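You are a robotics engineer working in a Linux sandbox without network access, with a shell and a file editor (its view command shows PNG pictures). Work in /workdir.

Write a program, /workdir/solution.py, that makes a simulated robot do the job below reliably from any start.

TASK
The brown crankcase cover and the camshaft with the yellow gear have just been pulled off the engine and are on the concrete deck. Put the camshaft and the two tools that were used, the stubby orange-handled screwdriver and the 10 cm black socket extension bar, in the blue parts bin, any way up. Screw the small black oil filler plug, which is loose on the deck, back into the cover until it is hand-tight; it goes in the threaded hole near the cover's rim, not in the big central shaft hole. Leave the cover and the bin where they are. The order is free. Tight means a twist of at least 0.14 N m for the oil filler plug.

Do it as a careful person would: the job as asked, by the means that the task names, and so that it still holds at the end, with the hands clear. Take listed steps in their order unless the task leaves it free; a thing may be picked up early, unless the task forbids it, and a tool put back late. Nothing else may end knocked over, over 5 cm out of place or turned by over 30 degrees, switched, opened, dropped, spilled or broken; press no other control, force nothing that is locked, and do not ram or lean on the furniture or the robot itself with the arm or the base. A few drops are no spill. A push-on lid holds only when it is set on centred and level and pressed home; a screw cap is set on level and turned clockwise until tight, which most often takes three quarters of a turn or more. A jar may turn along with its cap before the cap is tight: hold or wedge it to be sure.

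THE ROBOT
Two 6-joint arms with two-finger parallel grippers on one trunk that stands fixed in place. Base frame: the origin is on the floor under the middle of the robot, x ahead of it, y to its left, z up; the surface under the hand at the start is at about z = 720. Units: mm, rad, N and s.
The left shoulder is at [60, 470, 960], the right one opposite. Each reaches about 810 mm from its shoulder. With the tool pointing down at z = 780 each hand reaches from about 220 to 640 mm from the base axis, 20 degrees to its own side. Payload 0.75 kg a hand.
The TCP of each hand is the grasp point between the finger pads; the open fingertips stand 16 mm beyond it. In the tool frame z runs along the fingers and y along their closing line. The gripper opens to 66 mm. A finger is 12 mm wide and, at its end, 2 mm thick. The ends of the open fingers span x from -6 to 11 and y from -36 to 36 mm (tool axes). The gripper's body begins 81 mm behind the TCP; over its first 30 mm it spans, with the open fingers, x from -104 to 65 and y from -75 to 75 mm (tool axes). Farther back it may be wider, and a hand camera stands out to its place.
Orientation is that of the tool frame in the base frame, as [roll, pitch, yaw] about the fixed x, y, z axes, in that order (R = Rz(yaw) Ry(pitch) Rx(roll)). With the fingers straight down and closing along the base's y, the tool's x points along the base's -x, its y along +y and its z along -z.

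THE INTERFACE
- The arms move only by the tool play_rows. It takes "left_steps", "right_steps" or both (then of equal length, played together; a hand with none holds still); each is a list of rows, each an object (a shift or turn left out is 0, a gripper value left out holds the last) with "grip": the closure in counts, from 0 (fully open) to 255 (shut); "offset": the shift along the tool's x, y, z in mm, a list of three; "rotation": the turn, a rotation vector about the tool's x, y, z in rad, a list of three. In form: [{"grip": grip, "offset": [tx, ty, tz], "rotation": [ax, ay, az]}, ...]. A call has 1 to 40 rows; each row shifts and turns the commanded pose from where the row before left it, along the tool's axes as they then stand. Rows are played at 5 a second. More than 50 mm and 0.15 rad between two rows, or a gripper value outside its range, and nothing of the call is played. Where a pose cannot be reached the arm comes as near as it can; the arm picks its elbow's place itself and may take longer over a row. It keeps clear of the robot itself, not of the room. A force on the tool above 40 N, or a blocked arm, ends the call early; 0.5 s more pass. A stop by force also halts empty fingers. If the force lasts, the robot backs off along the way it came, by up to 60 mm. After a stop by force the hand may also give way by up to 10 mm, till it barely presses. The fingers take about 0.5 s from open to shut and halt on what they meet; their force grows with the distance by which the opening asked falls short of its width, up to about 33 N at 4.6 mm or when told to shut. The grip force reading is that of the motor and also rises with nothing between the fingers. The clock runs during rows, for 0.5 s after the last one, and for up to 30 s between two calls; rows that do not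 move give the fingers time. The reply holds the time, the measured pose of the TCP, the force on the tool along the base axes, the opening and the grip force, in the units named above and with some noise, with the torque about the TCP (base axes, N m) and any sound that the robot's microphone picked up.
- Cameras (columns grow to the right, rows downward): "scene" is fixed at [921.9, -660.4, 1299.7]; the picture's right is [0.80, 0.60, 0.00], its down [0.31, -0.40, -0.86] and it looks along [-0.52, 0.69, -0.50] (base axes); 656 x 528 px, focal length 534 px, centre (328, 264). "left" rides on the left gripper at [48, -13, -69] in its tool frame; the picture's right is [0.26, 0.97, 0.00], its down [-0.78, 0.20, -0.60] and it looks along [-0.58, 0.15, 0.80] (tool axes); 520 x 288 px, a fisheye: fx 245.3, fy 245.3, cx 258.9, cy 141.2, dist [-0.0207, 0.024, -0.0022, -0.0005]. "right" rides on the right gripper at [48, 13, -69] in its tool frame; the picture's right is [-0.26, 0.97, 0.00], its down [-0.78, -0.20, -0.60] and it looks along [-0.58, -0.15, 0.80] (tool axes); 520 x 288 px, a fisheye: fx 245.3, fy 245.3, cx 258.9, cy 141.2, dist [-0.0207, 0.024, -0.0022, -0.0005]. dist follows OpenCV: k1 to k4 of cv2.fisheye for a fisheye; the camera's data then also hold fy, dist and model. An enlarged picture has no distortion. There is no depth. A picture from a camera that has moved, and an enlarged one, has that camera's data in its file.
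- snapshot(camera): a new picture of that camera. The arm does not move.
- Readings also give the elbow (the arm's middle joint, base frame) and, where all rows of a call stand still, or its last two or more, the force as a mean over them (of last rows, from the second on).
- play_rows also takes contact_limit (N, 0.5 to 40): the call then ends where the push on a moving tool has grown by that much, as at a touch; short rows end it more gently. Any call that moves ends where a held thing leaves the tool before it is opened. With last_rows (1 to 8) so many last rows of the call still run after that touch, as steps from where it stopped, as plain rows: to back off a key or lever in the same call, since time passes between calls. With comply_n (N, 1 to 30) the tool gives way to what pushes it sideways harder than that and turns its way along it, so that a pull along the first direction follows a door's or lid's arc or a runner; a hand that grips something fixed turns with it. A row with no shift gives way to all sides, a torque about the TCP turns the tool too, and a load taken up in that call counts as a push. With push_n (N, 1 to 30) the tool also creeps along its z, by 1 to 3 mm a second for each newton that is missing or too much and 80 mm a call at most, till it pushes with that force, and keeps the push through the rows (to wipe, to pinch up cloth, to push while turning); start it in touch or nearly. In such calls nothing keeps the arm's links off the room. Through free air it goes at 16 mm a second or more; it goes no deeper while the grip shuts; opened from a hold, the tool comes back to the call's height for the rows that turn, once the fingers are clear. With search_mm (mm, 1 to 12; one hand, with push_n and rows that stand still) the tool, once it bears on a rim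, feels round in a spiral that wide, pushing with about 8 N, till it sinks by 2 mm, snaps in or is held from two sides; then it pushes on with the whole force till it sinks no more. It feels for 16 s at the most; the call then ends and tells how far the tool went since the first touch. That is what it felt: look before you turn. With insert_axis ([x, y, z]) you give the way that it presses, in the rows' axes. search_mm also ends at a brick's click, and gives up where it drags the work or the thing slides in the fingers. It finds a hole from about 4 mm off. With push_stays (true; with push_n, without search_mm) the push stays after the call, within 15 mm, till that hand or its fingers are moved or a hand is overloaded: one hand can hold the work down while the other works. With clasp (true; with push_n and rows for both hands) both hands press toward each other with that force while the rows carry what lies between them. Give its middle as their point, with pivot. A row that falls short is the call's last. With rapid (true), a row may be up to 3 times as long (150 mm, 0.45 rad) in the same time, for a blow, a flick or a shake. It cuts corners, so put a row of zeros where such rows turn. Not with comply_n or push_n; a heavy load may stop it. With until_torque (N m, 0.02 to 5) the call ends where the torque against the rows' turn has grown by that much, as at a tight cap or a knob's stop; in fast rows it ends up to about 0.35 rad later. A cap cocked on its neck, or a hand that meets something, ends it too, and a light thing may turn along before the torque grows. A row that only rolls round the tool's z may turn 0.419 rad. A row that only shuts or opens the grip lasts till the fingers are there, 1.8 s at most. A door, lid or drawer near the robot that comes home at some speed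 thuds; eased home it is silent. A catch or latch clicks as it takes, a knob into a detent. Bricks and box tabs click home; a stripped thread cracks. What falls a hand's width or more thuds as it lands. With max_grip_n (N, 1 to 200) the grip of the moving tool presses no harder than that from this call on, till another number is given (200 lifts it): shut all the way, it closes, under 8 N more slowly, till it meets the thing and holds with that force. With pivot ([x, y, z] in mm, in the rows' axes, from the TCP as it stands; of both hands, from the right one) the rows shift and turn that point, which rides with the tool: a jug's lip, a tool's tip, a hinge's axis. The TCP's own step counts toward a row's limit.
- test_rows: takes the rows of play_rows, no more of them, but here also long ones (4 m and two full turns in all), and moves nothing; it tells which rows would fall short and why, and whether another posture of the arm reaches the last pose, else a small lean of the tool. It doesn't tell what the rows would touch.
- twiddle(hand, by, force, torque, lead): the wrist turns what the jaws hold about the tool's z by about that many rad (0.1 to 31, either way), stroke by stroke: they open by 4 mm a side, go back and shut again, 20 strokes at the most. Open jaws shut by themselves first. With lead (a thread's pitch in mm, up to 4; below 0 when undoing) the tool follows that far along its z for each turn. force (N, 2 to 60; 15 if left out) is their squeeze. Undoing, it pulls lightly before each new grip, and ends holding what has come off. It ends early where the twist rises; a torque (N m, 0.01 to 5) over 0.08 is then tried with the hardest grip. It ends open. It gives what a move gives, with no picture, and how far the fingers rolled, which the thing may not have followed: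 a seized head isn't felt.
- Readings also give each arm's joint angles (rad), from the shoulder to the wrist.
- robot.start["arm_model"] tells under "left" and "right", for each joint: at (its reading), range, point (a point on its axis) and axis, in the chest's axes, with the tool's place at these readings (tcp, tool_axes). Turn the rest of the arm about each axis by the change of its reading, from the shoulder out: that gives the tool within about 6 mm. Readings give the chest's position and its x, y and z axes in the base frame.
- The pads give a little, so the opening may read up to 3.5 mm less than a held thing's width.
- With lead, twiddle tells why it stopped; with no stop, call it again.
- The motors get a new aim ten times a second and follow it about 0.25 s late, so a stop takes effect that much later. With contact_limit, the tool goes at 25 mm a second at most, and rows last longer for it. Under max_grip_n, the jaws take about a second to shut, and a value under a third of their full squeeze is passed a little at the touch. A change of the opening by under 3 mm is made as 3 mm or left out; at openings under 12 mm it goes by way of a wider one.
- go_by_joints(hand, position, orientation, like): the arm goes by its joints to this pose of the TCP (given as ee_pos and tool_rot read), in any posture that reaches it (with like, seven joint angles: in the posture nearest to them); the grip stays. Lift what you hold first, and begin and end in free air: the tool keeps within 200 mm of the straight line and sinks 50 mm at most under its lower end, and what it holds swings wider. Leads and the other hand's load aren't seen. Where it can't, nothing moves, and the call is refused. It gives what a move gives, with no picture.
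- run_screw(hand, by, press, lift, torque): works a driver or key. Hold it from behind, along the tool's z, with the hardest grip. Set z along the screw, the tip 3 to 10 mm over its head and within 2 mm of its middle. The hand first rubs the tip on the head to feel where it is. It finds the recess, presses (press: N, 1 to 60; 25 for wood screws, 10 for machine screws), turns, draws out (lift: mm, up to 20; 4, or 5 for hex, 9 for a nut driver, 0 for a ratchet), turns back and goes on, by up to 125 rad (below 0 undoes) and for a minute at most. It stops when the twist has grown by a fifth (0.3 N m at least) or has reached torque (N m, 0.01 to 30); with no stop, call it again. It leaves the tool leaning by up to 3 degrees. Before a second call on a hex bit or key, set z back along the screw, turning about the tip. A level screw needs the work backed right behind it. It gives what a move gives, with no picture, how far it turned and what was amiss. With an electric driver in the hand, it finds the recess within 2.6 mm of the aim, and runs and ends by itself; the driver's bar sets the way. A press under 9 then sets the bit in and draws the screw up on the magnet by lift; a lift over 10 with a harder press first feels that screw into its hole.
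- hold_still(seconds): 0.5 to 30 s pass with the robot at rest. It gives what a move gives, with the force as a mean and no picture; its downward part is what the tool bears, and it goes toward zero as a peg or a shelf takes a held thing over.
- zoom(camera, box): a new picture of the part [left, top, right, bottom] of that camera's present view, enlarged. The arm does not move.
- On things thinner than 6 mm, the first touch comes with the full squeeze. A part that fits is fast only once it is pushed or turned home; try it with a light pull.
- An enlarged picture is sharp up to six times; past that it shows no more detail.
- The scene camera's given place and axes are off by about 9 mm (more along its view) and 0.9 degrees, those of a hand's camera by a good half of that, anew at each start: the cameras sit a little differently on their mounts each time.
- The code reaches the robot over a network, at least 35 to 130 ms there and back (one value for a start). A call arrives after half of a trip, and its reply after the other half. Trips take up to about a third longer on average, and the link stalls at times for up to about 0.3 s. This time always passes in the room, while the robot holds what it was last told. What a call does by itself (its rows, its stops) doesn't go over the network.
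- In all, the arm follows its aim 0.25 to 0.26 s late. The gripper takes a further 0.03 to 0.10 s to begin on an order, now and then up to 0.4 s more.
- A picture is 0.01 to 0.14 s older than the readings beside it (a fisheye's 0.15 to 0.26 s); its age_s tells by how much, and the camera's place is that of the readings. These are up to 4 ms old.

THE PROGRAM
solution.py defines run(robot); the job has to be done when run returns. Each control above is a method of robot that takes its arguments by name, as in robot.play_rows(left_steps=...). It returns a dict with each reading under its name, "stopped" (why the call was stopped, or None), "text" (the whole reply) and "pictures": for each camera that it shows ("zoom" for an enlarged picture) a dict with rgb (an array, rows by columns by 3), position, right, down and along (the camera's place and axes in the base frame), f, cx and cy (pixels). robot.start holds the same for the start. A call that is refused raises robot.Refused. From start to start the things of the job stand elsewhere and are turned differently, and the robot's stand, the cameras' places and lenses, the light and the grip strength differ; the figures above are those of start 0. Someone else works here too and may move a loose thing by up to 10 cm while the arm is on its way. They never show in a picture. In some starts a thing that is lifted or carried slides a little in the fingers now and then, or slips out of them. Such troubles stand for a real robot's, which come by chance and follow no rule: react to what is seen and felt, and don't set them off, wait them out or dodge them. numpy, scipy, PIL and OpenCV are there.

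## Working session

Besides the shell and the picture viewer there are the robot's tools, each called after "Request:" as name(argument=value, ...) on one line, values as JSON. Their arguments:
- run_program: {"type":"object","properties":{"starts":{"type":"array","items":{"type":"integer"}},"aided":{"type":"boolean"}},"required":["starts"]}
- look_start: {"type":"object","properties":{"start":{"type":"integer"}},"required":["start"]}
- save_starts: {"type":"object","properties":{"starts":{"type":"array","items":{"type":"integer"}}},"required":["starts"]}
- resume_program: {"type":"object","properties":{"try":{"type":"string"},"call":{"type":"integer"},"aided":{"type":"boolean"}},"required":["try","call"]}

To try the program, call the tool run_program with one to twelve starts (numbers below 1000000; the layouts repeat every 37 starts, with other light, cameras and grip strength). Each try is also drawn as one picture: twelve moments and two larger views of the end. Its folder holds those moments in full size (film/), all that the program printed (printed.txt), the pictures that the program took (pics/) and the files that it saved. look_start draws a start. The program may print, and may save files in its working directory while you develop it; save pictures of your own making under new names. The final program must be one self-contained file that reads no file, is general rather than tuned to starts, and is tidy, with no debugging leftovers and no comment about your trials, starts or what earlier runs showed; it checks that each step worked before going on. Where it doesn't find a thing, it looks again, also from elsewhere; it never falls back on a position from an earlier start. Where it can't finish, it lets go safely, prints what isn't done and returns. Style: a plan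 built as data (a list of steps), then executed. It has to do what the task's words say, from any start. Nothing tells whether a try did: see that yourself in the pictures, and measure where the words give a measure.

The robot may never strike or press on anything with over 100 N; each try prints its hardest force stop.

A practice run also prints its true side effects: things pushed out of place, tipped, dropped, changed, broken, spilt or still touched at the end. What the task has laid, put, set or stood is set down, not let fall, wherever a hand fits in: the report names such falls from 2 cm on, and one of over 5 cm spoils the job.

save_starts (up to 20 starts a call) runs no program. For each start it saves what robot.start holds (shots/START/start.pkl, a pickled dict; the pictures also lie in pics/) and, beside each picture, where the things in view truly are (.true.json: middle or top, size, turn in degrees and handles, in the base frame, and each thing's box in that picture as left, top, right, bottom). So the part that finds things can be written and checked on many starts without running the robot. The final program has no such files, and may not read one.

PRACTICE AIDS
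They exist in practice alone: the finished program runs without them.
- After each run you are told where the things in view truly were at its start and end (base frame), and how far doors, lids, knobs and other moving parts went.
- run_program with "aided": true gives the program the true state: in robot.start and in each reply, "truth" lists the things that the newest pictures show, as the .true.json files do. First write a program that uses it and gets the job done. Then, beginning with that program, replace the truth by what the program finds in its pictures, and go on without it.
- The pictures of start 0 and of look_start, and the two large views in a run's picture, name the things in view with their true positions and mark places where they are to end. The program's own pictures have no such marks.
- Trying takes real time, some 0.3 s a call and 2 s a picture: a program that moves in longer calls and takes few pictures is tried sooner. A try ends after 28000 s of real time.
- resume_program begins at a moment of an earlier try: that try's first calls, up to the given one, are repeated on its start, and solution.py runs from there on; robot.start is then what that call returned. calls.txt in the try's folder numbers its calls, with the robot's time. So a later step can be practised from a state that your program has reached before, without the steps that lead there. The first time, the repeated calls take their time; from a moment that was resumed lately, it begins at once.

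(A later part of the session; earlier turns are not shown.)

```bash
cd /workdir && cat src/a_geom.py src/b_arm.py
```

```text
import copy
import functools
import itertools
from collections import namedtuple

import cv2
import numpy as np
from scipy.spatial import ConvexHull
from scipy.spatial.transform import Rotation

DECK = 720.0
UP = np.array([0.0, 0.0, 1.0])
FINGERS_DOWN = np.diag([-1.0, 1.0, -1.0])
HANDS = ("left", "right")


class Trouble(Exception):
    """A step did not work out."""


# ---------------------------------------------------------------- geometry

def turn(vector):
    return cv2.Rodrigues(np.asarray(vector, float))[0]


def turn_vector(matrix):
    return Rotation.from_matrix(matrix).as_rotvec()


def yaw_turn(angle):
    return turn([0.0, 0.0, angle])


def unit(vector):
    vector = np.asarray(vector, float)
    return vector / np.linalg.norm(vector, axis=-1, keepdims=True)


def cross(a, b):
    return np.array([a[1] * b[2] - a[2] * b[1], a[2] * b[0] - a[0] * b[2], a[0] * b[1] - a[1] * b[0]])


def level(angle):
    return np.array([np.cos(angle), np.sin(angle), 0.0])


def heading(vector):
    return float(np.arctan2(vector[1], vector[0]))


def wrap(angle, period=2 * np.pi):
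    return (angle + period / 2) % period - period / 2


class Pose:
    """A place p and axes R (as columns)."""

    def __init__(self, p, R=np.eye(3)):
        self.p, self.R = np.array(p, float), np.array(R, float)

    def __matmul__(self, other):
        return Pose(self.p + self.R @ other.p, self.R @ other.R)

    def __call__(self, points):
        return np.asarray(points, float) @ self.R.T + self.p

    def inverse(self):
        return Pose(-self.R.T @ self.p, self.R.T)

    def shifted(self, shift):
        return Pose(self.p + shift, self.R)

    def turned(self, vector, about):
        matrix = turn(vector)
        return Pose(about + matrix @ (self.p - about), matrix @ self.R)

    def nudged(self, step):
        return self @ Pose(step[:3], turn(step[3:]))

    def toward(self, other, share):
        return Pose(self.p + share * (other.p - self.p),
                    self.R @ turn(share * turn_vector(self.R.T @ other.R)))

    def gap(self, other):
        return (np.linalg.norm(other.p - self.p),
                np.linalg.norm(turn_vector(self.R.T @ other.R)))


def pointing_down(position, yaw=0.0, lean=0.0, lean_to=0.0):
    """Tool pose facing yaw, with the fingertips leaning out toward lean_to."""
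    tilt = turn(lean * cross(level(lean_to), UP))
    return Pose(position, tilt @ yaw_turn(yaw) @ FINGERS_DOWN)


class Chain:
    """Kinematics of one arm."""

    JOINTS = [0, 1, 3, 4, 5, 6]

    def __init__(self, start, hand):
        model = start["arm_model"][hand]
        chest = Pose(start["chest position"], np.transpose(start["chest axes"]))
        self.zero = np.array(model["at"])[self.JOINTS]
        self.limits = np.array(model["range"])[self.JOINTS]
        self.points = chest(np.array(model["point"])[self.JOINTS])
        self.axes = unit(np.array(model["axis"])[self.JOINTS] @ chest.R.T)
        tool_axes = Rotation.from_matrix(np.transpose(model["tool_axes"])).as_matrix()
        self.tool = chest @ Pose(model["tcp"], tool_axes)
        self.shoulder = self.points[1]

    def links(self, q):
        """Tool pose, and a point on and the direction of each joint's axis."""
        R, t, points, axes = np.eye(3), np.zeros(3), [], []
        for point, axis, angle in zip(self.points, self.axes, q - self.zero):
            points.append(R @ point + t)
            axes.append(R @ axis)
            R = R @ turn(axis * angle)
            t = points[-1] - R @ point
        return Pose(t, R) @ self.tool, np.array(points), np.array(axes)

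    def forward(self, q):
        return self.links(q)[0]

    def inverse(self, goal, q):
        """Joint angles near q that give the goal, and the miss in mm."""
        for _ in range(40):
            pose, points, axes = self.links(q)
            error = np.r_[goal.p - pose.p, 200 * turn_vector(goal.R @ pose.R.T)]
            if np.linalg.norm(error) < 0.02:
                break
            J = np.vstack([np.cross(axes, pose.p - points).T, 200 * axes.T])
            step = np.linalg.solve(J.T @ J + 4 * np.eye(6), J.T @ error)
            q = q + step * min(1.0, 0.4 / np.abs(step).max())
        return q, np.linalg.norm(error)


# ---------------------------------------------------------------- cameras

class View:
    """An enlarged (undistorted) picture with its camera's pose."""

    def __init__(self, picture, hand=None, q=None):
        self.rgb, self.hand, self.q = picture["rgb"], hand, q
        axes = np.c_[picture["right"], picture["down"], picture["along"]]
        self.read_pose = Pose(picture["position"], Rotation.from_matrix(axes).as_matrix())
        self.pose = self.read_pose
        self.f = picture["f"]
        self.centre = np.array([picture["cx"], picture["cy"]]) - 0.5
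        self.clear = np.ones(self.rgb.shape[:2], np.uint8)
        self.tints = {}

    def project(self, points):
        local = (np.asarray(points, float) - self.pose.p) @ self.pose.R
        return local[..., :2] / np.maximum(local[..., 2:], 1e-2) * self.f + self.centre

    def directions(self, pixels):
        flat = (np.asarray(pixels, float) - self.centre) / self.f
        return np.concatenate([flat, np.ones(flat.shape[:-1] + (1,))], -1)

    def on_plane(self, pixels, z):
        rays = self.directions(pixels) @ self.pose.R.T
        return self.pose.p + rays * (z - self.pose.p[2]) / np.minimum(rays[..., 2:], -1e-3)

    def sample(self, image, points, method=cv2.INTER_LINEAR, outside=0):
        pixels = np.clip(self.project(points), -1e4, 1e4).astype(np.float32)
        return cv2.remap(image, pixels[..., 0], pixels[..., 1], method, borderValue=outside)


def plane_grid(low, high, step, z):
    x, y = np.meshgrid(np.arange(low[0], high[0], step), np.arange(low[1], high[1], step))
    return np.dstack([x, y, np.full(x.shape, z)])


# ---------------------------------------------------------------- calibration

def deck_marks(view):
    """Specks of the deck in a view: their pixels, places and descriptors."""
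    height = view.pose.p[2] - DECK
    middle = view.pose.p + 0.6 * height * view.pose.R[:, 2]
    grid = plane_grid(middle - 1.3 * height, middle + 1.3 * height, 0.9, DECK)
    grey = cv2.cvtColor(view.rgb, cv2.COLOR_RGB2GRAY)
    saturation = cv2.cvtColor(view.rgb, cv2.COLOR_RGB2HSV)[..., 1]
    plain = (grey > 0.5 * np.percentile(grey, 70)) & (saturation < np.median(saturation) + 45)
    plain = cv2.morphologyEx(plain.astype(np.uint8), cv2.MORPH_CLOSE, np.ones((5, 5)))
    plain = cv2.erode(plain, np.ones((9, 9)), borderValue=0)
    mask = view.sample(plain, grid, cv2.INTER_NEAREST)
    image = view.sample(grey.astype(np.float32), grid, cv2.INTER_CUBIC) * mask
    weight = cv2.GaussianBlur(mask.astype(np.float32), (0, 0), 11)
    ground = cv2.GaussianBlur(image, (0, 0), 11) / np.maximum(weight, 1e-3)
    specks = np.clip(128 + 900.0 * mask * (image / np.maximum(ground, 1) - 1), 0, 255)
    finder = cv2.SIFT_create(1500, contrastThreshold=0.02)
    keys, descriptors = finder.detectAndCompute(specks.astype(np.uint8), mask)
    if len(keys) < 20:
        return None
    places = grid[0, 0] + 0.9 * np.array([key.pt + (0.0,) for key in keys]) - [0.22, 0.22, 0]
    return view.project(places), places[:, :2], descriptors


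def common_marks(first, second):
    """Pixels of the same specks in two views."""
    found = cv2.BFMatcher().knnMatch(first[2], second[2], k=2)
    pairs = np.array([(a.queryIdx, a.trainIdx) for a, b in found
                      if a.distance < 0.8 * b.distance], int).reshape(-1, 2)
    pairs = pairs[np.linalg.norm(first[1][pairs[:, 0]] - second[1][pairs[:, 1]], axis=1) < 130]
    if len(pairs) < 16:
        return None
    _, fits = cv2.findHomography(first[1][pairs[:, 0]], second[1][pairs[:, 1]], cv2.RANSAC, 1.3)
    if fits is None or fits.sum() < 16:
        return None
    pairs = pairs[fits[:, 0] > 0]
    pairs = pairs[::max(1, len(pairs) // 50)]
    return first[0][pairs[:, 0]], second[0][pairs[:, 1]]


ERROR_SPREAD = np.r_[0.010, 0.006, 0.006, 0.06, 0.06, 0.04,   # joint offsets
                     5.0, 5.0, 1.5, 0.005, 0.005,             # shift and tilt of the arm's foot
                     5.0, 5.0, 5.0, 0.007, 0.007, 0.007]      # the camera's mount


def true_foot(chain, errors):
    """The rigid shift by which an arm's foot differs from the model."""
    return Pose(errors[6:9]).turned([errors[9], errors[10], 0.0], chain.shoulder)


def true_camera(chain, errors, view):
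    tool = true_foot(chain, errors) @ chain.forward(view.q + errors[:6])
    return (tool @ chain.forward(view.q).inverse() @ view.read_pose).nudged(errors[11:])


def calibrate(chains, views):
    """Errors of each arm under which all views agree on the deck, and their uncertainty."""
    marks = [deck_marks(view) for view in views]
    links = []
    for i, j in itertools.combinations(range(len(views)), 2):
        if marks[i] and marks[j] and views[i].pose.gap(views[j].pose)[0] < 520:
            shared = common_marks(marks[i], marks[j])
            if shared:
                links.append((i, j, views[i].directions(shared[0]), views[j].directions(shared[1])))
    if not links:
        raise Trouble("the deck's texture could not be followed from view to view")
    owner = [np.concatenate([[link[k]] * len(link[2]) for link in links]) for k in (0, 1)]
    rays = [np.concatenate([link[k] for link in links]) for k in (2, 3)]
    count = len(ERROR_SPREAD)
    spread = np.r_[ERROR_SPREAD, ERROR_SPREAD, ([0.25] * 3 + [0.001] * 3) * len(views)]
    x = np.zeros(len(spread))

    def camera(view, values):
        return true_camera(chains[view.hand], values[:count], view).nudged(values[count:])

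    def ground(pose, directions):
        along = directions @ pose.R.T
        return pose.p[:2] + along[:, :2] * (DECK - pose.p[2]) / along[:, 2:]

    columns = [np.r_[count * HANDS.index(view.hand) + np.arange(count), 2 * count + 6 * n + np.arange(6)]
               for n, view in enumerate(views)]
    for tolerance in (30, 10, 3, 1, 0.6, 0.6, 0.6):
        misses, J = np.zeros((len(owner[0]), 2)), np.zeros((len(owner[0]), 2, len(x)))
        for n, (view, own) in enumerate(zip(views, columns)):
            values = (x * spread)[own]
            poses = [camera(view, values + step) for step in np.diag(1e-3 * spread[own])]
            for side, sign in ((0, 1), (1, -1)):
                seen = owner[side] == n
                places = ground(camera(view, values), rays[side][seen])
                misses[seen] += sign * places
                for column, pose in zip(own, poses):
                    J[seen, :, column] += sign * (ground(pose, rays[side][seen]) - places) / 1e-3
        weights = 1 / (0.6 * np.sqrt(1 + (misses ** 2).sum(1) / tolerance ** 2))
        J = (J * weights[:, None, None]).reshape(-1, len(x))
        normal = J.T @ J + np.eye(len(x))
        x -= np.linalg.solve(normal, J.T @ (misses * weights[:, None]).ravel() + x)
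    for view, own in zip(views, columns):
        view.pose = camera(view, (x * spread)[own])
    doubt = np.sqrt(np.diag(np.linalg.inv(normal))) * spread
    return (dict(zip(HANDS, (x * spread)[:2 * count].reshape(2, -1))),
            dict(zip(HANDS, doubt[:2 * count].reshape(2, -1))))


# ---------------------------------------------------------------- arms

WIDE_BOX = [80, 0, 440, 150]
FULL_OPENING = 66.0
JOINT_PACE = np.array([0.045, 0.045, 0.06, 0.09, 0.09, 0.12])
PLATE_FRONT, PLATE_HEIGHTS = 178.0, (880.0, 912.0)


class Arm:
    """One arm, moved in calibrated coordinates with its joints' friction allowed for."""

    def __init__(self, cell, hand):
        self.cell, self.robot, self.hand = cell, cell.robot, hand
        self.side = 1 if hand == "left" else -1
        self.chain = Chain(cell.robot.start, hand)
        self.errors = np.zeros(len(ERROR_SPREAD))
        self.lens = cell.robot.start["pictures"][hand]
        axes = np.c_[self.lens["right"], self.lens["down"], self.lens["along"]]
        self.mount = self.read_pose().inverse() @ Pose(self.lens["position"], axes)
        self.drift, self.stickiness = np.zeros(6), np.ones(6)
        self.aim, self.adrift = self.q, True
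        self.load = self.held = None

    def reading(self, name):
        return self.cell.state[f"{self.hand}_{name}"]

    def read_pose(self):
        return Pose(self.reading("ee_pos"), Rotation.from_euler("xyz", self.reading("tool_rot")).as_matrix())

    @property
    def q(self):
        """Joint angles, refined by the tool's pose, which is read more finely."""
        return self.chain.inverse(self.read_pose(), np.array(self.reading("joint angles"))[Chain.JOINTS])[0]

    @property
    def shoulder(self):
        return self.chain.shoulder + self.errors[6:9]

    @property
    def pose(self):
        return self.tool_at(self.q)

    @property
    def twist(self):
        """Torque against a clockwise roll of the hand."""
        return -np.dot(self.reading("moment"), self.pose.R[:, 2])

    @property
    def opening(self):
        return self.reading("grip_width")

    def tool_at(self, q):
        return true_foot(self.chain, self.errors) @ self.chain.forward(q + self.errors[:6])

    def camera_at(self, tool):
        return (tool @ self.mount).nudged(self.errors[11:])

    def bearing(self, point):
        return heading(point - self.shoulder)

    def joints_for(self, goal, near=None, bend=0.2):
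        """Joint readings that put the tool at the goal, or None if it is out of reach."""
        if near is None:
            out = self.bearing(goal.p)
            roll = wrap(heading(goal.R[:, 1]) - np.pi / 2 - out)
            near = np.array([-self.side * out, 0.4, 1.3, 0.0, 1.2, self.side * roll])
        goal = true_foot(self.chain, self.errors).inverse() @ goal
        q, miss = self.chain.inverse(goal, near + self.errors[:6])
        q = q - self.errors[:6]
        inside = np.all((q > self.chain.limits[:, 0] + 0.07) & (q < self.chain.limits[:, 1] - 0.07))
        return q if miss < 0.1 and inside and q[2] > bend and q[4] > 0.12 else None

    def reach(self, goal, near=None, bend=0.2):
        q = self.joints_for(goal, near, bend)
        if q is None:
            raise Trouble(f"the {self.hand} arm cannot reach {goal.p.round()}")
        return q

    def band(self, q):
        """Middle and half width of the range in which a joint's aim leaves it at rest."""
        wrist = self.chain.links(q)[1][4]
        stretch = np.linalg.norm((wrist - self.chain.shoulder)[:2]) / 100 - 4.5
        middle = np.array([0.5, -21.5 - 5.6 * stretch, -6, 0, 0, 1])
        half = np.array([2.5, 18 + 2 * stretch, 6, 2, 3.5, 3])
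        return 1e-3 * middle + self.drift, 1e-3 * half * self.stickiness

    def aim_for(self, q, slack):
        """The aim that holds the joints at q; slack is -1 or 1 for a joint that moves."""
        middle, half = self.band(q)
        return q + middle + half * slack

    def learn(self, slack):
        """Correct the band from how far the joints that have just moved trail their aim."""
        middle, half = self.band(self.q)
        surprise = np.where(np.abs(slack) == 1, np.clip(self.aim - self.q - middle - half * slack, -0.01, 0.01), 0)
        self.drift += 0.4 * surprise
        self.stickiness = np.clip(self.stickiness * (1 + 0.15 * slack * surprise / half), 0.4, 2.5)

    def jump(self, q):
        """Go by the joints, through free air; this also ties the robot's commanded pose to the aim."""
        self.aim = self.aim_for(q, np.clip((q - self.q) / 0.02, -1, 1))
        pose = self.chain.forward(self.aim)
        self.adrift = bool(self.cell.call("go_by_joints", hand=self.hand, position=pose.p.tolist(),
                                          orientation=Rotation.from_matrix(pose.R).as_euler("xyz").tolist(),
                                          like=np.insert(self.aim, 2, 0.0).tolist()))

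    def play(self, aims):
        """Play rows that lead through the given joint aims; tells why they were stopped."""
        rows, last = [], self.chain.forward(self.aim)
        for aim in aims:
            start, end = last, self.chain.forward(aim)
            shift, angle = start.gap(end)
            parts = int(max(shift / 45, angle / 0.14)) + 1
            for k in range(parts):
                pose = start.toward(end, (k + 1) / parts)
                step = last.inverse() @ pose
                rows.append({"offset": step.p.tolist(), "rotation": turn_vector(step.R).tolist()})
                last = pose
        self.aim = aims[-1]
        for first in range(0, len(rows), 40):
            stopped = self.cell.call("play_rows", **{f"{self.hand}_steps": rows[first:first + 40]})
            if stopped:
                self.aim, self.adrift = self.q, True
                return stopped
        return None

    def lead(self, path, free=True):
        """Lead the joints along a path of joint angles; free tells that nothing is touched."""
        q, aims = self.q, []
        middle, half = self.band(q)
        slack = np.clip((self.aim - q - middle) / half, -1, 1)
        for ahead in path:
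            slack, q = np.clip(slack + (ahead - q) / 0.0015, -1, 1), ahead
            aims.append(self.aim_for(q, slack))
        stopped = self.play(aims + aims[-1:])
        if stopped:
            raise Trouble(f"the {self.hand} arm was stopped: {stopped}")
        if free:
            self.learn(slack * (np.abs(path[-1] - path[max(-len(path), -4)]) > 0.005))

    def line(self, goals, pace):
        """Joint angles along straight lines through the goals, pace mm apart."""
        path, last = [self.q], self.pose
        for goal in goals:
            shift, angle = last.gap(goal)
            parts = int(max(shift, 200 * angle) / pace) + 1
            for k in range(parts):
                path.append(self.reach(last.toward(goal, (k + 1) / parts), path[-1], bend=0.1))
            last = goal
        return path[1:]

    def follow(self, goals, pace=20.0, free=True):
        self.lead(self.line(goals, pace), free)

    def settle(self, goal, tolerance=1.0, tip=(0, 0, 0), tries=8):
        """Work a point of the tool onto its goal, moving as few joints as will do."""
        for _ in range(tries):
            pose, (_, points, axes) = self.pose, self.chain.links(self.q + self.errors[:6])
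            weights = np.array([1, 1, 0.6, 70, 70, 40])
            error = weights * np.r_[goal(tip) - pose(tip), turn_vector(goal.R @ pose.R.T)]
            if np.linalg.norm(error) < tolerance:
                return True
            J = weights[:, None] * np.vstack([np.cross(axes, pose(tip) - points).T, axes.T])
            options = []
            for moving in itertools.product((0.0, 1.0), repeat=6):
                step = np.linalg.lstsq(J * moving, error, rcond=None)[0] * moving
                jitter = 0.0017 * np.linalg.norm(J * moving)
                options.append((np.hypot(np.linalg.norm(J @ step - error), jitter) + 20 * np.abs(step).max(), step))
            step = min(options[1:], key=lambda option: option[0])[1]
            middle, half = self.band(self.q)
            way = np.sign(step)
            lag = np.maximum(way * (self.aim - self.q - middle), 0.8 * half)
            self.play([np.where(way == 0, self.aim, self.q + step + middle + way * lag)] * 2)
        return False

    def grip(self, opening, force=200):
        closure = int(round(255 * (1 - opening / FULL_OPENING)))
        self.cell.call("play_rows", **{f"{self.hand}_steps": [{"grip": closure}]}, max_grip_n=force)

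    def in_the_way(self, with_load=True):
        """The parts, in the tool frame, that block the camera's view."""
        return fingers(self.opening) + [self.held(part) for part in (self.load.body if self.load and with_load else [])]

    def visible(self, groups):
        """For each group of points in the tool frame, the share that the camera sees."""
        view = View(self.lens)
        view.pose = self.camera_at(Pose([0, 0, 0]))
        return view.sample(1 - draw_parts(view, self.in_the_way()), groups, cv2.INTER_NEAREST).mean(1)

    def look(self, target=None, radius=0.0, at_load=False):
        """A wide view, or an enlarged one of a ball round the target."""
        box = WIDE_BOX
        if target is not None:
            local = self.camera_at(self.pose).inverse()(target)
            angle = np.arctan2(np.hypot(*local[:2]), local[2])
            middle = self.lens["f"] * angle * unit(local[:2]) + [self.lens["cx"], self.lens["cy"]]
            half = max(self.lens["f"] * np.arctan(radius / np.linalg.norm(local)), 35)
            size = self.lens["rgb"].shape[1::-1]
            box = np.r_[np.clip(middle - half, 0, np.subtract(size, 20)), np.clip(middle + half, 20, size)]
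        reply = self.robot.zoom(camera=self.hand, box=[int(edge) for edge in box])
        view = View(reply["pictures"]["zoom"], self.hand, self.q)
        view.pose = true_camera(self.chain, self.errors, view)
        hidden = draw_parts(view, map(self.pose, self.in_the_way(not at_load)))
        pixels = np.dstack(np.indices(hidden.shape)[::-1])
        for z in PLATE_HEIGHTS:
            hidden |= (view.pose.p[2] > z) & (view.on_plane(pixels, z)[..., 0] < PLATE_FRONT)
        view.clear = 1 - cv2.dilate(hidden, np.ones((5, 5)))
        return view
```

```bash
cd /workdir && cat src/c_vision.py src/d_things.py
```

```text
# ---------------------------------------------------------------- outlines

def disc(radius, z, x=0.0, y=0.0, corners=32):
    angles = np.linspace(0, 2 * np.pi, corners, endpoint=False)
    return np.c_[x + radius * np.cos(angles), y + radius * np.sin(angles), np.full(corners, z)]


def rod(radius, low, high, end_radius=None):
    return np.vstack([disc(radius, low), disc(end_radius or radius, high)])


def block(xs, ys, zs):
    return np.array(list(itertools.product(xs, ys, zs)), float)


def fingers(opening):
    """Convex parts that enclose both fingers, in the tool frame."""
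    half = opening / 2
    tip = np.vstack([block((-3.5, 8.5), (half - 0.3, half + 2.5), (16,)),
                     block((-15, 21), (half, half + 23), (-30,))])
    root = np.vstack([tip[4:], block((-24, 30), (half, half + 29), (-46, -72))])
    return [part * (1, side, 1) for part in (tip, root) for side in (1, -1)]


def ramp(values, low, high):
    return np.clip((values - low) / (high - low), 0, 1)


def tint(view, name):
    """How strongly each pixel of the view shows the named colour."""
    if name not in view.tints:
        r, g, b = cv2.GaussianBlur(view.rgb.astype(np.float32), (0, 0), 0.7).transpose(2, 0, 1)
        brightest = np.maximum(np.maximum(r, g), b)
        if name == "blue":
            image = ramp((b - r) / (b + r + 25), 0.09, 0.24)
        elif name == "yellow":
            image = ramp((np.minimum(r, 1.25 * g) - b) / (r + 15), 0.42, 0.62)
        elif name == "orange":
            image = ramp((r - np.maximum(g, 1.15 * b)) / (r + g + 25), 0.17, 0.33)
        else:
            image = 1.5 * (1 - brightest / np.percentile(brightest[view.clear > 0], 70))
        view.tints[name] = image.astype(np.float32)
    return view.tints[name]


def draw_parts(view, parts):
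    mask = np.zeros(view.rgb.shape[:2], np.uint8)
    for part in parts:
        ahead = part[(part - view.pose.p) @ view.pose.R[:, 2] > 1]
        if len(ahead) > 2:
            corners = np.clip(view.project(ahead), -2e4, 2e4).round().astype(np.int32)
            cv2.fillConvexPoly(mask, cv2.convexHull(corners), 1)
    return mask


def pick_pixels(image, pixels, method=cv2.INTER_LINEAR):
    pixels = np.clip(pixels, -1e4, 1e4).astype(np.float32).reshape(len(pixels), -1, 2)
    return cv2.remap(image, pixels[..., 0], pixels[..., 1], method, borderMode=cv2.BORDER_REPLICATE)


def outline(view, parts, pose, count=120):
    """Points (in the thing's frame) on the visible outline, with outward normals in the picture."""
    hulls = []
    for part in parts:
        if np.min((pose(part) - view.pose.p) @ view.pose.R[:, 2]) < 10:
            return np.zeros((0, 3)), np.zeros((0, 2))
        pixels = view.project(pose(part))
        order = cv2.convexHull(pixels.astype(np.float32), returnPoints=False)[:, 0]
        edges = np.roll(pixels[order], -1, 0) - pixels[order]
        lengths = np.maximum(np.linalg.norm(edges, axis=1), 1e-6)
        hulls.append((part[order], pixels[order], edges[:, ::-1] * (1, -1) / lengths[:, None], lengths))
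    spacing = max(1.5, sum(hull[3].sum() for hull in hulls) / (1.5 * count))
    points, normals = [], []
    for hull in hulls:
        corners, _, outward, lengths = hull
        marks = np.r_[0, np.cumsum(lengths)]
        along = np.arange(spacing / 2, marks[-1], spacing)
        edge = np.searchsorted(marks, along) - 1
        share = ((along - marks[edge]) / lengths[edge])[:, None]
        own = corners[edge] * (1 - share) + np.roll(corners, -1, 0)[edge] * share
        pixels = view.project(pose(own))
        keep = np.all((pixels > 2) & (pixels < np.subtract(view.rgb.shape[1::-1], 3)), 1)
        beyond = pixels + 1.5 * outward[edge]
        for other in hulls:
            if other is not hull:
                keep &= (beyond @ other[2].T - (other[1] * other[2]).sum(1)).max(1) > 0
        if keep.any():
            keep &= pick_pixels(view.clear, pixels, cv2.INTER_NEAREST)[:, 0] > 0
        points.append(own[keep])
        normals.append(outward[edge][keep])
    return np.vstack(points), np.vstack(normals)


def edges_near(view, colour, pixels, normals, reach):
    """Offset along each normal to the likeliest place where the colour ends, and its strength."""
    steps = np.linspace(-reach, reach, 41)
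    gap = max(1.2, reach / 8)
    line = pixels[:, None] + steps[:, None] * normals[:, None]
    image, side = tint(view, colour), gap * normals[:, None]
    drop = pick_pixels(image, line - side) - pick_pixels(image, line + side)
    drop *= pick_pixels(view.clear, line - side, cv2.INTER_NEAREST)
    best = np.argmax(drop * np.exp(-0.7 * (steps / reach) ** 2), 1)
    strength = drop[np.arange(len(drop)), best]
    near = np.abs(steps - steps[best][:, None]) <= 1.5 * gap
    weights = near * np.maximum(drop - 0.6 * strength[:, None], 0) + 1e-9
    return (weights * steps).sum(1) / weights.sum(1), strength


def fit_outline(views, layers, pose, spread, reach):
    """Fit a thing's pose to its outline in the views.

    layers: (colour, convex parts) pairs. spread: how far the pose may change, along and about
    the base axes. reach: first search range in mm. Returns the pose and the share of the
    outline that was found (0 if too little of it is in view).
    """
    start, spread, x, share = pose, np.asarray(spread, float), np.zeros(6), 0.0
    reaches = np.geomspace(reach, 1.5, int(np.log(reach) / 0.3) + 2)

    def moved(values):
        return start.turned(values[3:] * spread[3:], start.p).shifted(values[:3] * spread[:3])

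    for reach in np.r_[reaches[0], reaches, reaches[-1]]:
        pose, rows, misses, weights, found = moved(x), [], [], [], []
        trials = [moved(x + 1e-3 * step) for step in np.eye(6)]
        for view, (colour, parts) in itertools.product(views, layers):
            points, normals = outline(view, parts, pose)
            if colour == "bore":
                near = (normals * (view.project(pose(points) - UP) - view.project(pose(points)))).sum(1)
                points, normals = points[near > 0], normals[near > 0]
            if len(points) < 4:
                continue
            pixels = view.project(pose(points))
            scale = view.f / np.mean((pose(points) - view.pose.p) @ view.pose.R[:, 2])
            offset, strength = edges_near(view, colour, pixels, normals, max(3.5, reach * scale))
            noise = max(0.6, 0.3 * reach * scale)
            rows.append(np.transpose([((view.project(trial(points)) - pixels) * normals).sum(1)
                                      for trial in trials]) / (1e-3 * noise))
            misses.append(offset / noise)
            weights.append(min(1, 12 / len(points)) * ramp(strength, 0.1, 0.45) / (1 + misses[-1] ** 2))
            found.append((strength > 0.2) & (np.abs(offset) < max(1.5, 1.2 * scale)))
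        if sum(map(len, rows)) < 20:
            return start, 0.0
        J, misses, weights = np.vstack(rows), np.concatenate(misses), np.concatenate(weights)
        x = x + np.linalg.solve((J.T * weights) @ J + np.eye(6), J.T @ (weights * misses) - x)
        share = np.concatenate(found).mean()
    return moved(x), share


# ---------------------------------------------------------------- things

BIN_FLOOR, BIN_RIM = 4.0, 125.0
BOSS_TOP = 56.0
THREAD_START, THREAD_END = BOSS_TOP - 8.3, BOSS_TOP - 11.8
FLANGE_TOP, TAB_TOP, TAB_THICKNESS = 16.7, 36.6, 5.8

# Where a thing is taken: the stretch of its axis, its width there, how far the closing line
# may be turned about the axis, the height over the ground that the fingertips keep, and the
# range of the hand's lean (below 0 the camera is on the low side and sees the thing's foot).
Hold = namedtuple("Hold", "stretch width spin tips lean", defaults=((-0.9, 0.9),))


class Thing:
    """A thing's looks (coloured convex parts), its body and the ways it rests and is held."""

    def __init__(self, name, layers, body, rests=((0, 0),), turns=24, trust=0.6, standing=None, lying=None):
        self.name, self.layers, self.body, self.turns, self.trust = name, layers, body, turns, trust
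        self.standing, self.lying = standing, lying
        self.corners = np.vstack(body)
        self.middle = (self.corners.min(0) + self.corners.max(0)) / 2
        self.radius = np.linalg.norm(self.corners - self.middle, axis=1).max()
        self.rests = [self.set_down(turn([0.0, tilt, 0.0]) @ yaw_turn(roll), np.zeros(3))
                      for tilt, roll in np.radians(rests)]
        self.pose, self.lost = None, True

    def set_down(self, axes, spot):
        """The pose with these axes that has the middle over the spot and touches its height."""
        return Pose(spot - np.r_[axes[:2] @ self.middle, (self.corners @ axes[2]).min()], axes)

    @property
    def centre(self):
        return self.pose(self.middle)

    @property
    def upright(self):
        return self.pose.R[2, 2] > 0.9

    @property
    def hold(self):
        return self.standing if self.upright else self.lying


def bin_wall(xs, ys, top):
    flare = 1 + 0.04 * top / BIN_RIM
    return np.vstack([block(xs, ys, (0,)), block(xs, ys, (top,)) * (flare, flare, 1)])


def make_things():
    plug = [rod(8.9, 0, 11.8), rod(14.1, 11.8, FLANGE_TOP), block((-12.7, 12.7), (-2.7, 2.7), (FLANGE_TOP, 36.4))]
    bar = [rod(4.8, -32.4, 23.5), rod(4.8, 23.5, 37.8, 8.2), rod(8.2, 37.8, 50)]
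    handle, cap = rod(13.7, -25, 25), rod(13.7, -47, -25)
    gear, shaft = rod(43, 103.5, 112.5), rod(9.7, 21, 103.5)
    tub = [bin_wall((-71, 71), (-112, 112), 70), bin_wall((-71, 71), (108, 112), BIN_RIM)]
    tub += [bin_wall(xs, (-112, 112), BIN_RIM) for xs in ((-71, -66), (66, 71))]
    walls = [block((-78, 78), (-122, -109), (0, 71)), block((-78, 78), (98, 122), (0, BIN_RIM))]
    walls += [block((side * x, side * 80), ys, (0, BIN_RIM))
              for side in (1, -1) for x, ys in ((68, (-122, 122)), (56, (-122, -108)))]
    bolts = [(-43.5, -34.3), (90.5, -118), (198, -41.5), (55, 124), (-6.8, 56)]
    rim = np.array([(-54, -40), (90, -130), (158, -101), (210, -44), (178, 58), (53, 136), (-17, 62)])
    shell = np.vstack([np.c_[rim, np.full(len(rim), z)] for z in (0, 45)])
    things = [
        Thing("cover", [("bore", [disc(9, 54.6)]), ("dark", [disc(20, 51, 75)]),
                        ("bore", [disc(4.3, 30.6, x, y, 12) for x, y in bolts])],
              [shell, rod(14.5, 0, BOSS_TOP), rod(36, 0, 53) + (75, 0, 0)], turns=120, trust=0.55),
        Thing("bin", [("blue", tub)], walls, turns=48, trust=0.5),
        Thing("camshaft", [("yellow", [gear, shaft])], [gear, shaft, rod(7, 0, 147)], [(0, 0), (71, 0)],
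              trust=0.5, standing=Hold((133, 136), 14, 1.6, 122), lying=Hold((55, 75), 19.4, 0.3, 16)),
        Thing("screwdriver", [("orange", [handle]), ("dark", [cap])], [handle, cap, rod(3, 25, 60)],
              [(90, 0)], lying=Hold((-37, 15), 27.4, 0.6, 2.5)),
        Thing("bar", [("dark", bar)], bar + [rod(4, -48, -32.4)], [(87.5, 0)], turns=48,
              lying=Hold((-24, 14), 9.6, 0.25, 1.0)),
        Thing("plug", [("dark", plug)], plug, [(0, 0), (66, 0), (66, 90), (96, 0), (118, 90)], trust=0.7,
              standing=Hold((28, 29), TAB_THICKNESS, 0.0, FLANGE_TOP + 3, (-0.9, -0.4)),
              lying=Hold((14, 15), 28.2, 0.2, 2.5))]
    return {thing.name: thing for thing in things}


# ---------------------------------------------------------------- finding things

CELL = 2.0
CONTRAST = {"blue": 0.6, "yellow": 0.6, "orange": 0.6, "dark": 0.8, "bore": 0.5}
ON_DECK = [30, 30, 0.7, 0.005, 0.005, 0.4]


def evidence(views, colour, grid):
    """The colour of each point of the grid: its median over the views, or for the tall bin its least."""
    stack = []
    for view in views:
        steep = unit(view.pose.p - grid)[..., 2] > 0.5
        seen = steep & (view.sample(view.clear, grid, cv2.INTER_NEAREST) > 0)
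        stack.append(np.where(seen, view.sample(tint(view, colour), grid), np.inf))
    stack = np.sort(stack, 0)
    count = np.isfinite(stack).sum(0, keepdims=True)
    ranks = (0 * count,) * 2 if colour == "blue" else (np.maximum(count - 1, 0) // 2, count // 2)
    middle = sum(np.take_along_axis(stack, rank, 0)[0] for rank in ranks)
    return np.where(count[0] > 0, middle / 2, 0).astype(np.float32)


def contrast_kernel(parts, pose):
    """Weights that take the mean over the parts' footprint less the mean round it."""
    half = int(max(np.abs(pose(part)[:, :2]).max() for part in parts) / CELL) + 8
    inside = np.zeros((2 * half + 1,) * 2, np.uint8)
    for part in parts:
        corners = cv2.convexHull((16 * (pose(part)[:, :2] / CELL + half)).round().astype(np.int32))
        cv2.fillConvexPoly(inside, corners, 1, shift=4)
    away = cv2.distanceTransform(1 - inside, cv2.DIST_L2, 3)
    around = (away > 1) & (away < 5)
    return (inside / inside.sum() - around / around.sum()).astype(np.float32)


def candidates(views, thing, rest, low, high, taken, count):
    """Likely poses of the thing in this rest within the region, away from the taken bodies."""
    border = int(thing.radius / CELL) + 6
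    low, high = low - border * CELL, high + border * CELL
    heights = [rest(parts[0])[:, 2] for _, parts in thing.layers]
    grids = [plane_grid(low, high, CELL, DECK + max(z.mean(), z.max() - 15)) for z in heights]
    maps = [evidence(views, colour, grid) / CONTRAST[colour] for (colour, _), grid in zip(thing.layers, grids)]
    poses = [Pose([0, 0, 0], yaw_turn(2 * np.pi * k / thing.turns)) @ rest for k in range(thing.turns)]
    scores = []
    for pose in poses:
        each = [cv2.filter2D(image, -1, contrast_kernel(parts, pose)) for image, (_, parts) in zip(maps, thing.layers)]
        scores.append(np.min(each, 0) + 0.3 * np.mean(each, 0))
    best, which = np.pad(np.max(scores, 0)[border:-border, border:-border], border), np.argmax(scores, 0)
    for body in taken:
        cv2.fillConvexPoly(best, cv2.convexHull(((body[:, :2] - low) / CELL).round().astype(np.int32)), 0)
    for _ in range(count):
        row, column = np.unravel_index(np.argmax(best), best.shape)
        if best[row, column] > 0.15:
            yield poses[which[row, column]].shifted([*grids[0][row, column, :2], DECK])
            cv2.circle(best, (int(column), int(row)), 15, 0, -1)


def best_views(views, point, count=6):
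    """The views that show a point largest and from above."""
    def worth(view):
        pixel, ray = view.project(point), view.pose.p - point
        shown = np.all((pixel > 10) & (pixel < len(view.rgb) - 10)) and view.clear[int(pixel[1]), int(pixel[0])]
        return shown * view.f * ray[2] / (ray @ ray)
    return [view for view in sorted(views, key=worth, reverse=True)[:count] if worth(view) > 0]


def search(views, thing, low, high, taken, ground):
    """The pose of the thing that fits the views best, and the share of its outline found."""
    fits = [(None, 0.0)]
    for rest in thing.rests:
        for pose in candidates(views, thing, rest.shifted(ground * UP), np.array(low), np.array(high), taken, 4):
            centre = pose(thing.middle)
            for flip in (0.0, np.pi):
                fits.append(fit_outline(best_views(views, centre), thing.layers, pose.turned([0, 0, flip], centre),
                                        ON_DECK, 4 + thing.radius / 14))
    return max(fits, key=lambda fit: fit[1])
```

```bash
cd /workdir && cat src/e_space.py src/f_cell.py
```

```text
# ---------------------------------------------------------------- room to move

FINGER_END = 16.0
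PAD_MIDDLE = 2.5
WRIST_BEHIND = 200.0
LEAST_ROOM, GOOD_ROOM, AMPLE_ROOM = 4.5, 8.0, 20.0
NOTHING = np.zeros((0, 3))
BIN_AREA, BIN_INSIDE = (45.0, 90.0), (68.0, 110.0)
PLATE = block((-200, PLATE_FRONT), (-600, 600), PLATE_HEIGHTS)
HAND_BODY = [block((-21, 21), (-76, 76), (-72, -101)), block((20, 65), (-26, 26), (-70, -96)),
             np.array([(x, y, z) for x, z in ((-104, -95), (-113, -118), (-76, -138), (-68, -112)) for y in (-26, 26)]),
             block((-72, 20), (-24, 24), (-120, -136)), block((-36, 22), (-24, 24), (-100, -135)),
             rod(38, -130, -235)]

# Where a thing is to be set down: the spot, the half sizes of the area round it (in the spot's
# axes), the best place in it, whether it must stand, and the outline that it must stay within.
Site = namedtuple("Site", "spot half best upright outline", defaults=(False, None))
Move = namedtuple("Move", "cost arm grasp place")


def skin(parts, step=10.0):
    """Points spread over the surfaces of convex parts."""
    points = []
    for part in parts:
        for corners in part[ConvexHull(part).simplices]:
            n = int(np.linalg.norm(corners - np.roll(corners, 1, 0), axis=1).max() / step) + 1
            points.append(np.array([(i, j, n - i - j) for i in range(n + 1) for j in range(n + 1 - i)]) @ corners / n)
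    points = np.vstack([part for part in parts if len(part) < 20] + points)
    return points[np.unique((points / step).round(), axis=0, return_index=True)[1]]


@functools.cache
def hand_skin(opening):
    return np.vstack([skin(fingers(opening), 8.0), skin(HAND_BODY)])


class Space:
    """The deck and the bodies on it, each taken as a column that reaches down to the deck."""

    def __init__(self, parts):
        self.columns = [(np.unique(ConvexHull(part[:, :2]).equations.round(3), axis=0), part.min(0), part.max(0))
                        for part in parts]

    def margins(self, points, limit):
        """For each column near the points, how far they are beside it and above it."""
        low, high = points.min(0) - limit, points.max(0) + limit
        for sides, first, last in self.columns:
            if (first[:2] < high[:2]).all() and (last > low).all():
                yield (sides[:, :2] @ points[:, :2].T + sides[:, 2:]).max(0), points[:, 2] - last[2]

    def gaps(self, points, limit=AMPLE_ROOM):
        gaps = np.full(len(points), limit)
        for beside, above in self.margins(points, limit):
            gaps = np.minimum(gaps, np.maximum(beside, above))
        return gaps

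    def hand_gaps(self, tool, opening, load=NOTHING, landing=AMPLE_ROOM):
        """Gaps round the hand and its load (points in the tool frame).

        The fingertips and the load have landing added to their height over the deck.
        """
        own = hand_skin(round(opening))
        points = tool(np.vstack([own, load]))
        height = points[:, 2] - DECK + landing
        height[:len(own)] -= landing * (own[:, 2] < -15)
        return np.minimum(self.gaps(points), height)

    def lift_needed(self, points):
        """How far the points have to be raised to be well clear of every column."""
        return max([0.0] + [np.max(GOOD_ROOM - above - 9 * np.maximum(beside - GOOD_ROOM, 0))
                            for beside, above in self.margins(points, AMPLE_ROOM)])


def crowding(gaps):
    """A smooth cost of narrow gaps."""
    return (5 * np.log1p(np.sum(np.exp((5 - gaps) / 2) - np.exp((5 - AMPLE_ROOM) / 2)))
            + 0.5 * np.maximum(6 - gaps, 0).sum())


def strain(arm, tool, rise=0.0):
    """Cost of a pose and the way up from it: it grows steeply near the ends of the arm's reach."""
    wrist = tool.p - WRIST_BEHIND * tool.R[:, 2] - arm.shoulder
    reach = max(np.linalg.norm(wrist), np.linalg.norm(wrist + rise * UP))
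    roll = abs(wrap(heading(tool.R[:, 1]) - np.pi / 2 - heading(wrist)))
    return (0.002 * max(reach - 550, 0) ** 2 + 0.3 * max(reach - 590, 0) ** 1.5 + 0.1 * max(230 - reach, 0)
            + 12 * (1 + tool.R[2, 2]) + 100 * max(roll - 2.7, 0) ** 2)


def optimise(cost, ranges, rounds):
    """Good points within the ranges, the cheapest first, by evolving a crowd of them."""
    low, high = np.transpose(ranges)
    random = np.random.default_rng(0)
    crowd = sorted(((cost(x), tuple(x)) for x in random.uniform(low, high, (20 * rounds, len(low)))))
    for size, spread in ((24, 0.15), (10, 0.06), (4, 0.03)):
        for k, (value, x) in enumerate(crowd[:size]):
            step, stride = spread, np.zeros(len(low))
            for _ in range(24 * rounds // size):
                change = step * (high - low) * random.normal(size=len(low)) * (random.random(len(low)) < 0.5)
                ahead = np.clip(x + change + stride * random.normal(1, 1), low, high)
                trial = cost(ahead)
                if trial < value:
                    value, x, stride, step = trial, tuple(ahead), 0.5 * (stride + ahead - x), step * 1.3
                else:
                    stride, step = 0.8 * stride, step * 0.95
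            crowd[k] = value, x
        crowd.sort()
    return [np.array(x) for _, x in crowd[:24]]


def grasp_pose(thing, station, spin, lean, flip):
    """Tool pose that closes across the thing's axis at a station, leaning about the closing line."""
    axis = thing.pose.R[:, 2]
    across = unit(thing.pose.R[:, 1] * (1, 1, 0) if thing.upright else cross(UP, axis))
    y = np.sign(flip) * turn(spin * axis) @ across
    z = turn(lean * y) @ unit(y[2] * y - UP)
    axes = np.c_[cross(y, z), y, z]
    point, ground = thing.pose([0, 0, station]), thing.pose(thing.corners)[:, 2].min()
    slant = 5.5 * abs(axes[2, 0]) + (thing.hold.width / 2 + 5) * abs(y[2])
    beyond = min((point[2] - ground - thing.hold.tips - slant) / -z[2], FINGER_END)
    return Pose(point - axes @ (PAD_MIDDLE, 0, FINGER_END - beyond), axes), beyond


def landing_pose(thing, held, site, x, y, yaw, lean, lean_to):
    """Pose of the held thing as it touches the site."""
    if site.upright or thing.upright:
        axes = thing.pose.R
        sideways = cross(axes[:, 2], UP)
        tilt = np.arctan2(np.linalg.norm(sideways), axes[2, 2])
        axes = yaw_turn(yaw) @ turn(tilt * unit(sideways + 1e-12)) @ axes
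    else:
        axes = pointing_down(site.spot.p, yaw, lean, lean_to).R @ held.R
    return thing.set_down(axes, site.spot([x, y, 0]))


def clearing_height(site):
    return BIN_RIM + 15 if site.half == BIN_AREA else 30.0


def plan_move(arm, thing, site, others):
    """The best way for the arm to take the thing (unless it holds it) to the site, or None."""
    space = Space(others)
    at_grasp = Space(others + [thing.pose(part) for part in thing.body if np.ptp(part[:, 0]) > FULL_OPENING])
    hold, surface = thing.hold, skin(thing.body) if any(site.half) else NOTHING
    rise = clearing_height(site)
    stands = site.upright or thing.upright

    def move(values):
        grasp, beyond = (thing.pose @ arm.held.inverse(), 9.0) if arm.load else grasp_pose(thing, *values[5:])
        held = grasp.inverse() @ thing.pose
        landing = landing_pose(thing, held, site, *values[:5])
        place, drop, sink = landing @ held.inverse(), 0.0, 0.0
        if stands:
            gaps = space.hand_gaps(place, hold.width + 12, held(surface))
        else:
            drop = space.lift_needed(np.vstack([place(hand_skin(round(hold.width + 12))), landing(surface)]))
            sink = drop + max(landing(thing.middle)[2] - site.spot.p[2] - thing.rests[-1](thing.middle)[2], 0)
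            place, gaps = place.shifted(drop * UP), np.array([AMPLE_ROOM])
        cost = strain(arm, place, rise) + 0.0003 * np.sum((values[:2] - site.best) ** 2)
        cost += 0.1 * (sink + drop) + 0.3 * max(sink - 15, 0) + 0.6 * max(drop - 10, 0)
        if site.outline is not None:
            cost += sink
            cost += max(0, (site.outline @ [*landing(thing.middle)[:2], 1]).max())
            cost -= 0.15 * space.gaps(landing(surface), 80.0).min()
        if not arm.load:
            gaps = np.r_[gaps, at_grasp.hand_gaps(grasp, hold.width + 18)]
            cost += strain(arm, grasp, 30.0) + 12 * grasp.R[2, 1] ** 2 + 2 * max(4 - beyond, 0)
            cost += 0.002 * (values[5] - np.mean(hold.stretch)) ** 2
        return Move(cost + crowding(gaps), arm, grasp, place), gaps.min() >= LEAST_ROOM and sink < 46

    out = arm.bearing(site.spot.p)
    ranges = [(-site.half[0], site.half[0]), (-site.half[1], site.half[1]),
              (out - 3.3, out + 3.3), (-0.2, 0.9), (out - 1, out + 1)]
    if not arm.load:
        ranges += [hold.stretch, (-hold.spin, hold.spin), hold.lean, (-1, 1)]
    for values in optimise(lambda values: move(values)[0].cost, ranges, 30 if stands else 8 * len(ranges)):
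        found, sound = move(values)
        poses = [found.place, found.place.shifted(rise * UP)]
        poses += [] if arm.load else [found.grasp, found.grasp.shifted(30 * UP)]
        if sound and all(arm.joints_for(pose) is not None for pose in poses):
            return found
    return None


# ---------------------------------------------------------------- the work cell

# Left-hand poses (the right hand mirrors them): x, y, z, yaw, lean, way of the lean.
SURVEY = [(330, 260, 1030, 0, 10, 180), (300, 420, 1000, 80, 8, 0), (430, 400, 970, 35, 14, 90),
          (540, 300, 1000, -10, 18, 0), (500, 190, 990, -60, 12, -90), (400, 190, 960, -110, 12, 120),
          (420, 200, 1010, -20, 15, 150), (320, 220, 980, -150, 10, -30), (350, 380, 1040, -70, 10, -150)]
FURTHER_SURVEY = [(x + 60, y + 30, z - 20, yaw + 25, 22, 20) for x, y, z, yaw, *_ in SURVEY[:5]]
PARKED = (300, 430, 1010, 0, 0, 0)
REGION = np.array([(120, -620), (900, 680)])
IN_HAND = [0.8, 0.6, 4, 0.015, 0.05, 0.02]


def mirrored(arm, x, y, z, yaw, lean, lean_to):
    return pointing_down([x, arm.side * y, z], *np.radians([arm.side * yaw, lean, arm.side * lean_to]))


class Cell:
    """Both arms and what is known of the things."""

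    def __init__(self, robot):
        self.robot, self.state = robot, robot.start
        self.arms = [Arm(self, hand) for hand in HANDS]
        self.things = make_things()
        self.deck = None

    def call(self, name, **arguments):
        self.state = getattr(self.robot, name)(**arguments)
        return self.state["stopped"]

    def rest(self):
        self.call("hold_still", seconds=0.5)

    def bodies(self, *left_out):
        left_out += tuple(arm.load for arm in self.arms)
        return [PLATE] + [thing.pose(part) for thing in self.things.values()
                          if thing.pose and thing not in left_out for part in thing.body]

    def room(self, arm, tools, *left_out):
        """The narrowest gap round the hand and its load in each of the poses."""
        space = Space(self.bodies(*left_out))
        load = arm.held(skin(arm.load.body)) if arm.load else NOTHING
        return np.array([space.hand_gaps(tool, arm.opening, load, 0.0).min() for tool in tools])

    def travel(self, arm, goal):
        """Take the hand to the goal by its joints, as high over the things as is needed."""
        if arm.adrift:
            arm.jump(arm.q)
        start, end, routes = arm.q, arm.reach(goal), []
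        for first, last in itertools.product((0.0, 0.15, 0.3, 0.5), repeat=2):
            corners = [start, start - first * np.eye(6)[1], end - last * np.eye(6)[1], end]
            path = np.vstack([np.linspace(a, b, int(np.abs((b - a) / JOINT_PACE).max()) + 2)[1:]
                              for a, b in zip(corners, corners[1:]) if (a != b).any()] or [end])
            if (path[:, 1] > arm.chain.limits[1, 0] + 0.07).all():
                gaps = self.room(arm, map(arm.tool_at, [start, *path]))
                routes.append((min(gaps.min(), 15) - first - last, path))
                if gaps.min() >= min(gaps[0], gaps[-1], 15) - 0.5:
                    break
        arm.lead(max(routes, key=lambda route: route[0])[1])

    def park(self, arm):
        goal = mirrored(arm, *PARKED)
        if arm.pose.gap(goal)[0] > 30:
            self.travel(arm, goal)

    def make_way(self, arm):
        for other in self.arms:
            if other is not arm:
                self.park(other)

    def sweep(self, poses):
        """Wide views of the deck from the empty hands."""
        views, arms = [], [arm for arm in self.arms if not arm.load]
        for pose in poses:
            for arm in arms:
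                if arm.pose.p[2] > DECK + 220:
                    arm.jump(arm.reach(mirrored(arm, *pose)))
                else:
                    self.travel(arm, mirrored(arm, *pose))
            self.rest()
            views += [arm.look() for arm in arms]
        return views

    def viewpoints(self, arm, point, radius, distance, count, slant):
        """Poses that show what lies round the point from above and from different sides."""
        spots = np.array([(48 - ahead * (depth + 69), aside * (depth + 69), depth) for depth in distance + np.arange(0, 81, 40)
                          for ahead in (0.15, 0.3, 0.5) for aside in (-0.35, 0, 0.35)])
        ring = np.vstack([disc(0.8 * radius, 0), disc(0.4 * radius, 0)])
        worth = 45 * arm.visible(spots[:, None] + ring) - 0.06 * (spots[:, 2] - distance)
        out, eye, options = arm.bearing(point), arm.camera_at(Pose([0, 0, 0])).p, []
        for yaw, lean in itertools.product(np.radians(range(-150, 151, 30)), np.radians(range(0, 60, 8))):
            axes = pointing_down(point, out + yaw, lean, out).R
            for spot, gain in zip(spots, worth):
                tool, ray = Pose(point - axes @ spot, axes), unit(axes @ (eye - spot))
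                options.append((strain(arm, tool) + 40 * abs(np.cos(slant) - ray[2]) + 0.5 * abs(yaw) - gain, ray, tool))
        options = sorted(options, key=lambda option: option[0])[:500]
        costs, rays = (np.array([option[k] for option in options]) for k in (0, 1))
        chosen = []
        while len(chosen) < count and costs.min() < 100:
            best = np.argmin(costs)
            costs[best], (_, ray, tool) = np.inf, options[best]
            if arm.joints_for(tool) is not None and self.room(arm, [tool])[0] > 15:
                chosen.append(tool)
                costs += 12 * np.exp(-np.sum((rays - ray) ** 2, 1) / 0.12)
        return sorted(chosen, key=lambda tool: np.abs(arm.joints_for(tool) - arm.q).max())

    def views_of(self, arm, point, radius, distance, count, slant=0.0):
        self.make_way(arm)
        views = []
        for tool in self.viewpoints(arm, point, radius, distance, count, slant):
            self.travel(arm, tool)
            self.rest()
            views.append(arm.look(point, radius + 15))
        return views

    def nearest_arm(self, point):
        """The arm that is best placed for a point; one that is at work there is preferred."""
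        return min(self.arms, key=lambda arm: np.linalg.norm(arm.shoulder - point) + np.linalg.norm(arm.pose.p - point))

    def recognise(self, thing, views, region=REGION, ground=0.0):
        """Search the views for the thing, and keep its pose if it is there."""
        holders = [self.things[name] for name in ("cover", "bin") if name != thing.name and not ground]
        taken = [holder.pose(holder.corners) for holder in holders if not holder.lost]
        pose, share = search(views, thing, *region, taken, ground)
        trace("recognise", thing.name, round(share, 2), pose and pose(thing.middle), "ground", ground)
        if share >= thing.trust:
            thing.pose, thing.lost = pose, False
        return share >= thing.trust

    def confirm(self, thing, views):
        """Refine the thing's pose in the views; tells whether it is still where it was."""
        pose, share = fit_outline(views, thing.layers, thing.pose, ON_DECK, 5)
        shift = np.linalg.norm(pose(thing.middle) - thing.centre)
        trace("confirm", thing.name, round(share, 2), round(shift, 1))
        thing.lost = share < thing.trust or shift > 8
        if not thing.lost:
            thing.pose = pose
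        return not thing.lost

    def in_bin(self, thing):
        place = self.things["bin"].pose.inverse()(thing.centre)
        return (np.abs(place[:2]) < BIN_INSIDE).all() and place[2] < BIN_RIM

    def look_in_bin(self, thing):
        tub = self.things["bin"]
        views = self.views_of(self.nearest_arm(tub.centre), tub.pose(BIN_FLOOR * UP), 110, 170, 2)
        return self.recognise(thing, views, [tub.pose.p[:2] - 115, tub.pose.p[:2] + 115], BIN_FLOOR)

    def find(self, thing):
        """Look for a thing that is not where it was: nearby at first, then everywhere."""
        views = []
        if thing.pose:
            spot = np.r_[thing.centre[:2], DECK]
            views = self.views_of(self.nearest_arm(spot), spot, 100 + thing.radius, 190, 3)
            if views and self.recognise(thing, views, [spot[:2] - 170, spot[:2] + 170]):
                return
        if thing.lying and not self.things["bin"].lost and self.look_in_bin(thing):
            return
        for poses in (SURVEY, FURTHER_SURVEY):
            views += self.sweep(poses)
            if self.recognise(thing, views):
                return
        raise Trouble(f"the {thing.name} was not found")

    def check_load(self, arm):
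        """Measure how the load sits in the fingers and tell how far it has slid."""
        thing = arm.load
        self.rest()
        if arm.opening < max(thing.hold.width - 6, 3):
            thing.pose, thing.lost = thing.pose.shifted((arm.pose.p - thing.centre) * (1, 1, 0)), True
            arm.load = None
            raise Trouble(f"the {thing.name} is not in the hand")
        view = arm.look(arm.pose(arm.held(thing.middle)), thing.radius + 15, at_load=True)
        held, share = fit_held(view, thing, arm.pose, arm.held)
        slid = np.linalg.norm(held(thing.corners) - arm.held(thing.corners), axis=1).max()
        trace("held", thing.name, round(share, 2), "slid", round(slid, 1), "w", arm.opening, held.p)
        if share < 0.45:
            return 0.0
        thing.pose, arm.held = thing.pose @ arm.held.inverse() @ held, held
        return slid


def fit_held(view, thing, tool, held):
    """The pose in the tool frame of a thing that may have slid down and swung between the pads."""
    down = -(held.R @ thing.pose.R.T)[:, 2]
    pads = Pose([PAD_MIDDLE, 0, 8], turn([0, np.arctan2(down[0], down[2]), 0]))
    local = copy.copy(view)
    local.pose = (tool @ pads).inverse() @ view.pose
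    layers = [(colour, [(pads.inverse() @ held)(part) for part in parts]) for colour, parts in thing.layers]
    fits = []
    for swing, slide in itertools.product((0.0, -0.25, 0.25, -0.5, 0.5), (0, 9)):
        slip, share = fit_outline([local], layers, Pose([0, 0, slide], turn([0, swing, 0])), IN_HAND, 6)
        fits.append((share - 0.2 * abs(swing) - 0.005 * slide, pads @ slip @ pads.inverse() @ held))
        if share > 0.85:
            break
    return max(fits, key=lambda fit: fit[0])[::-1]
```

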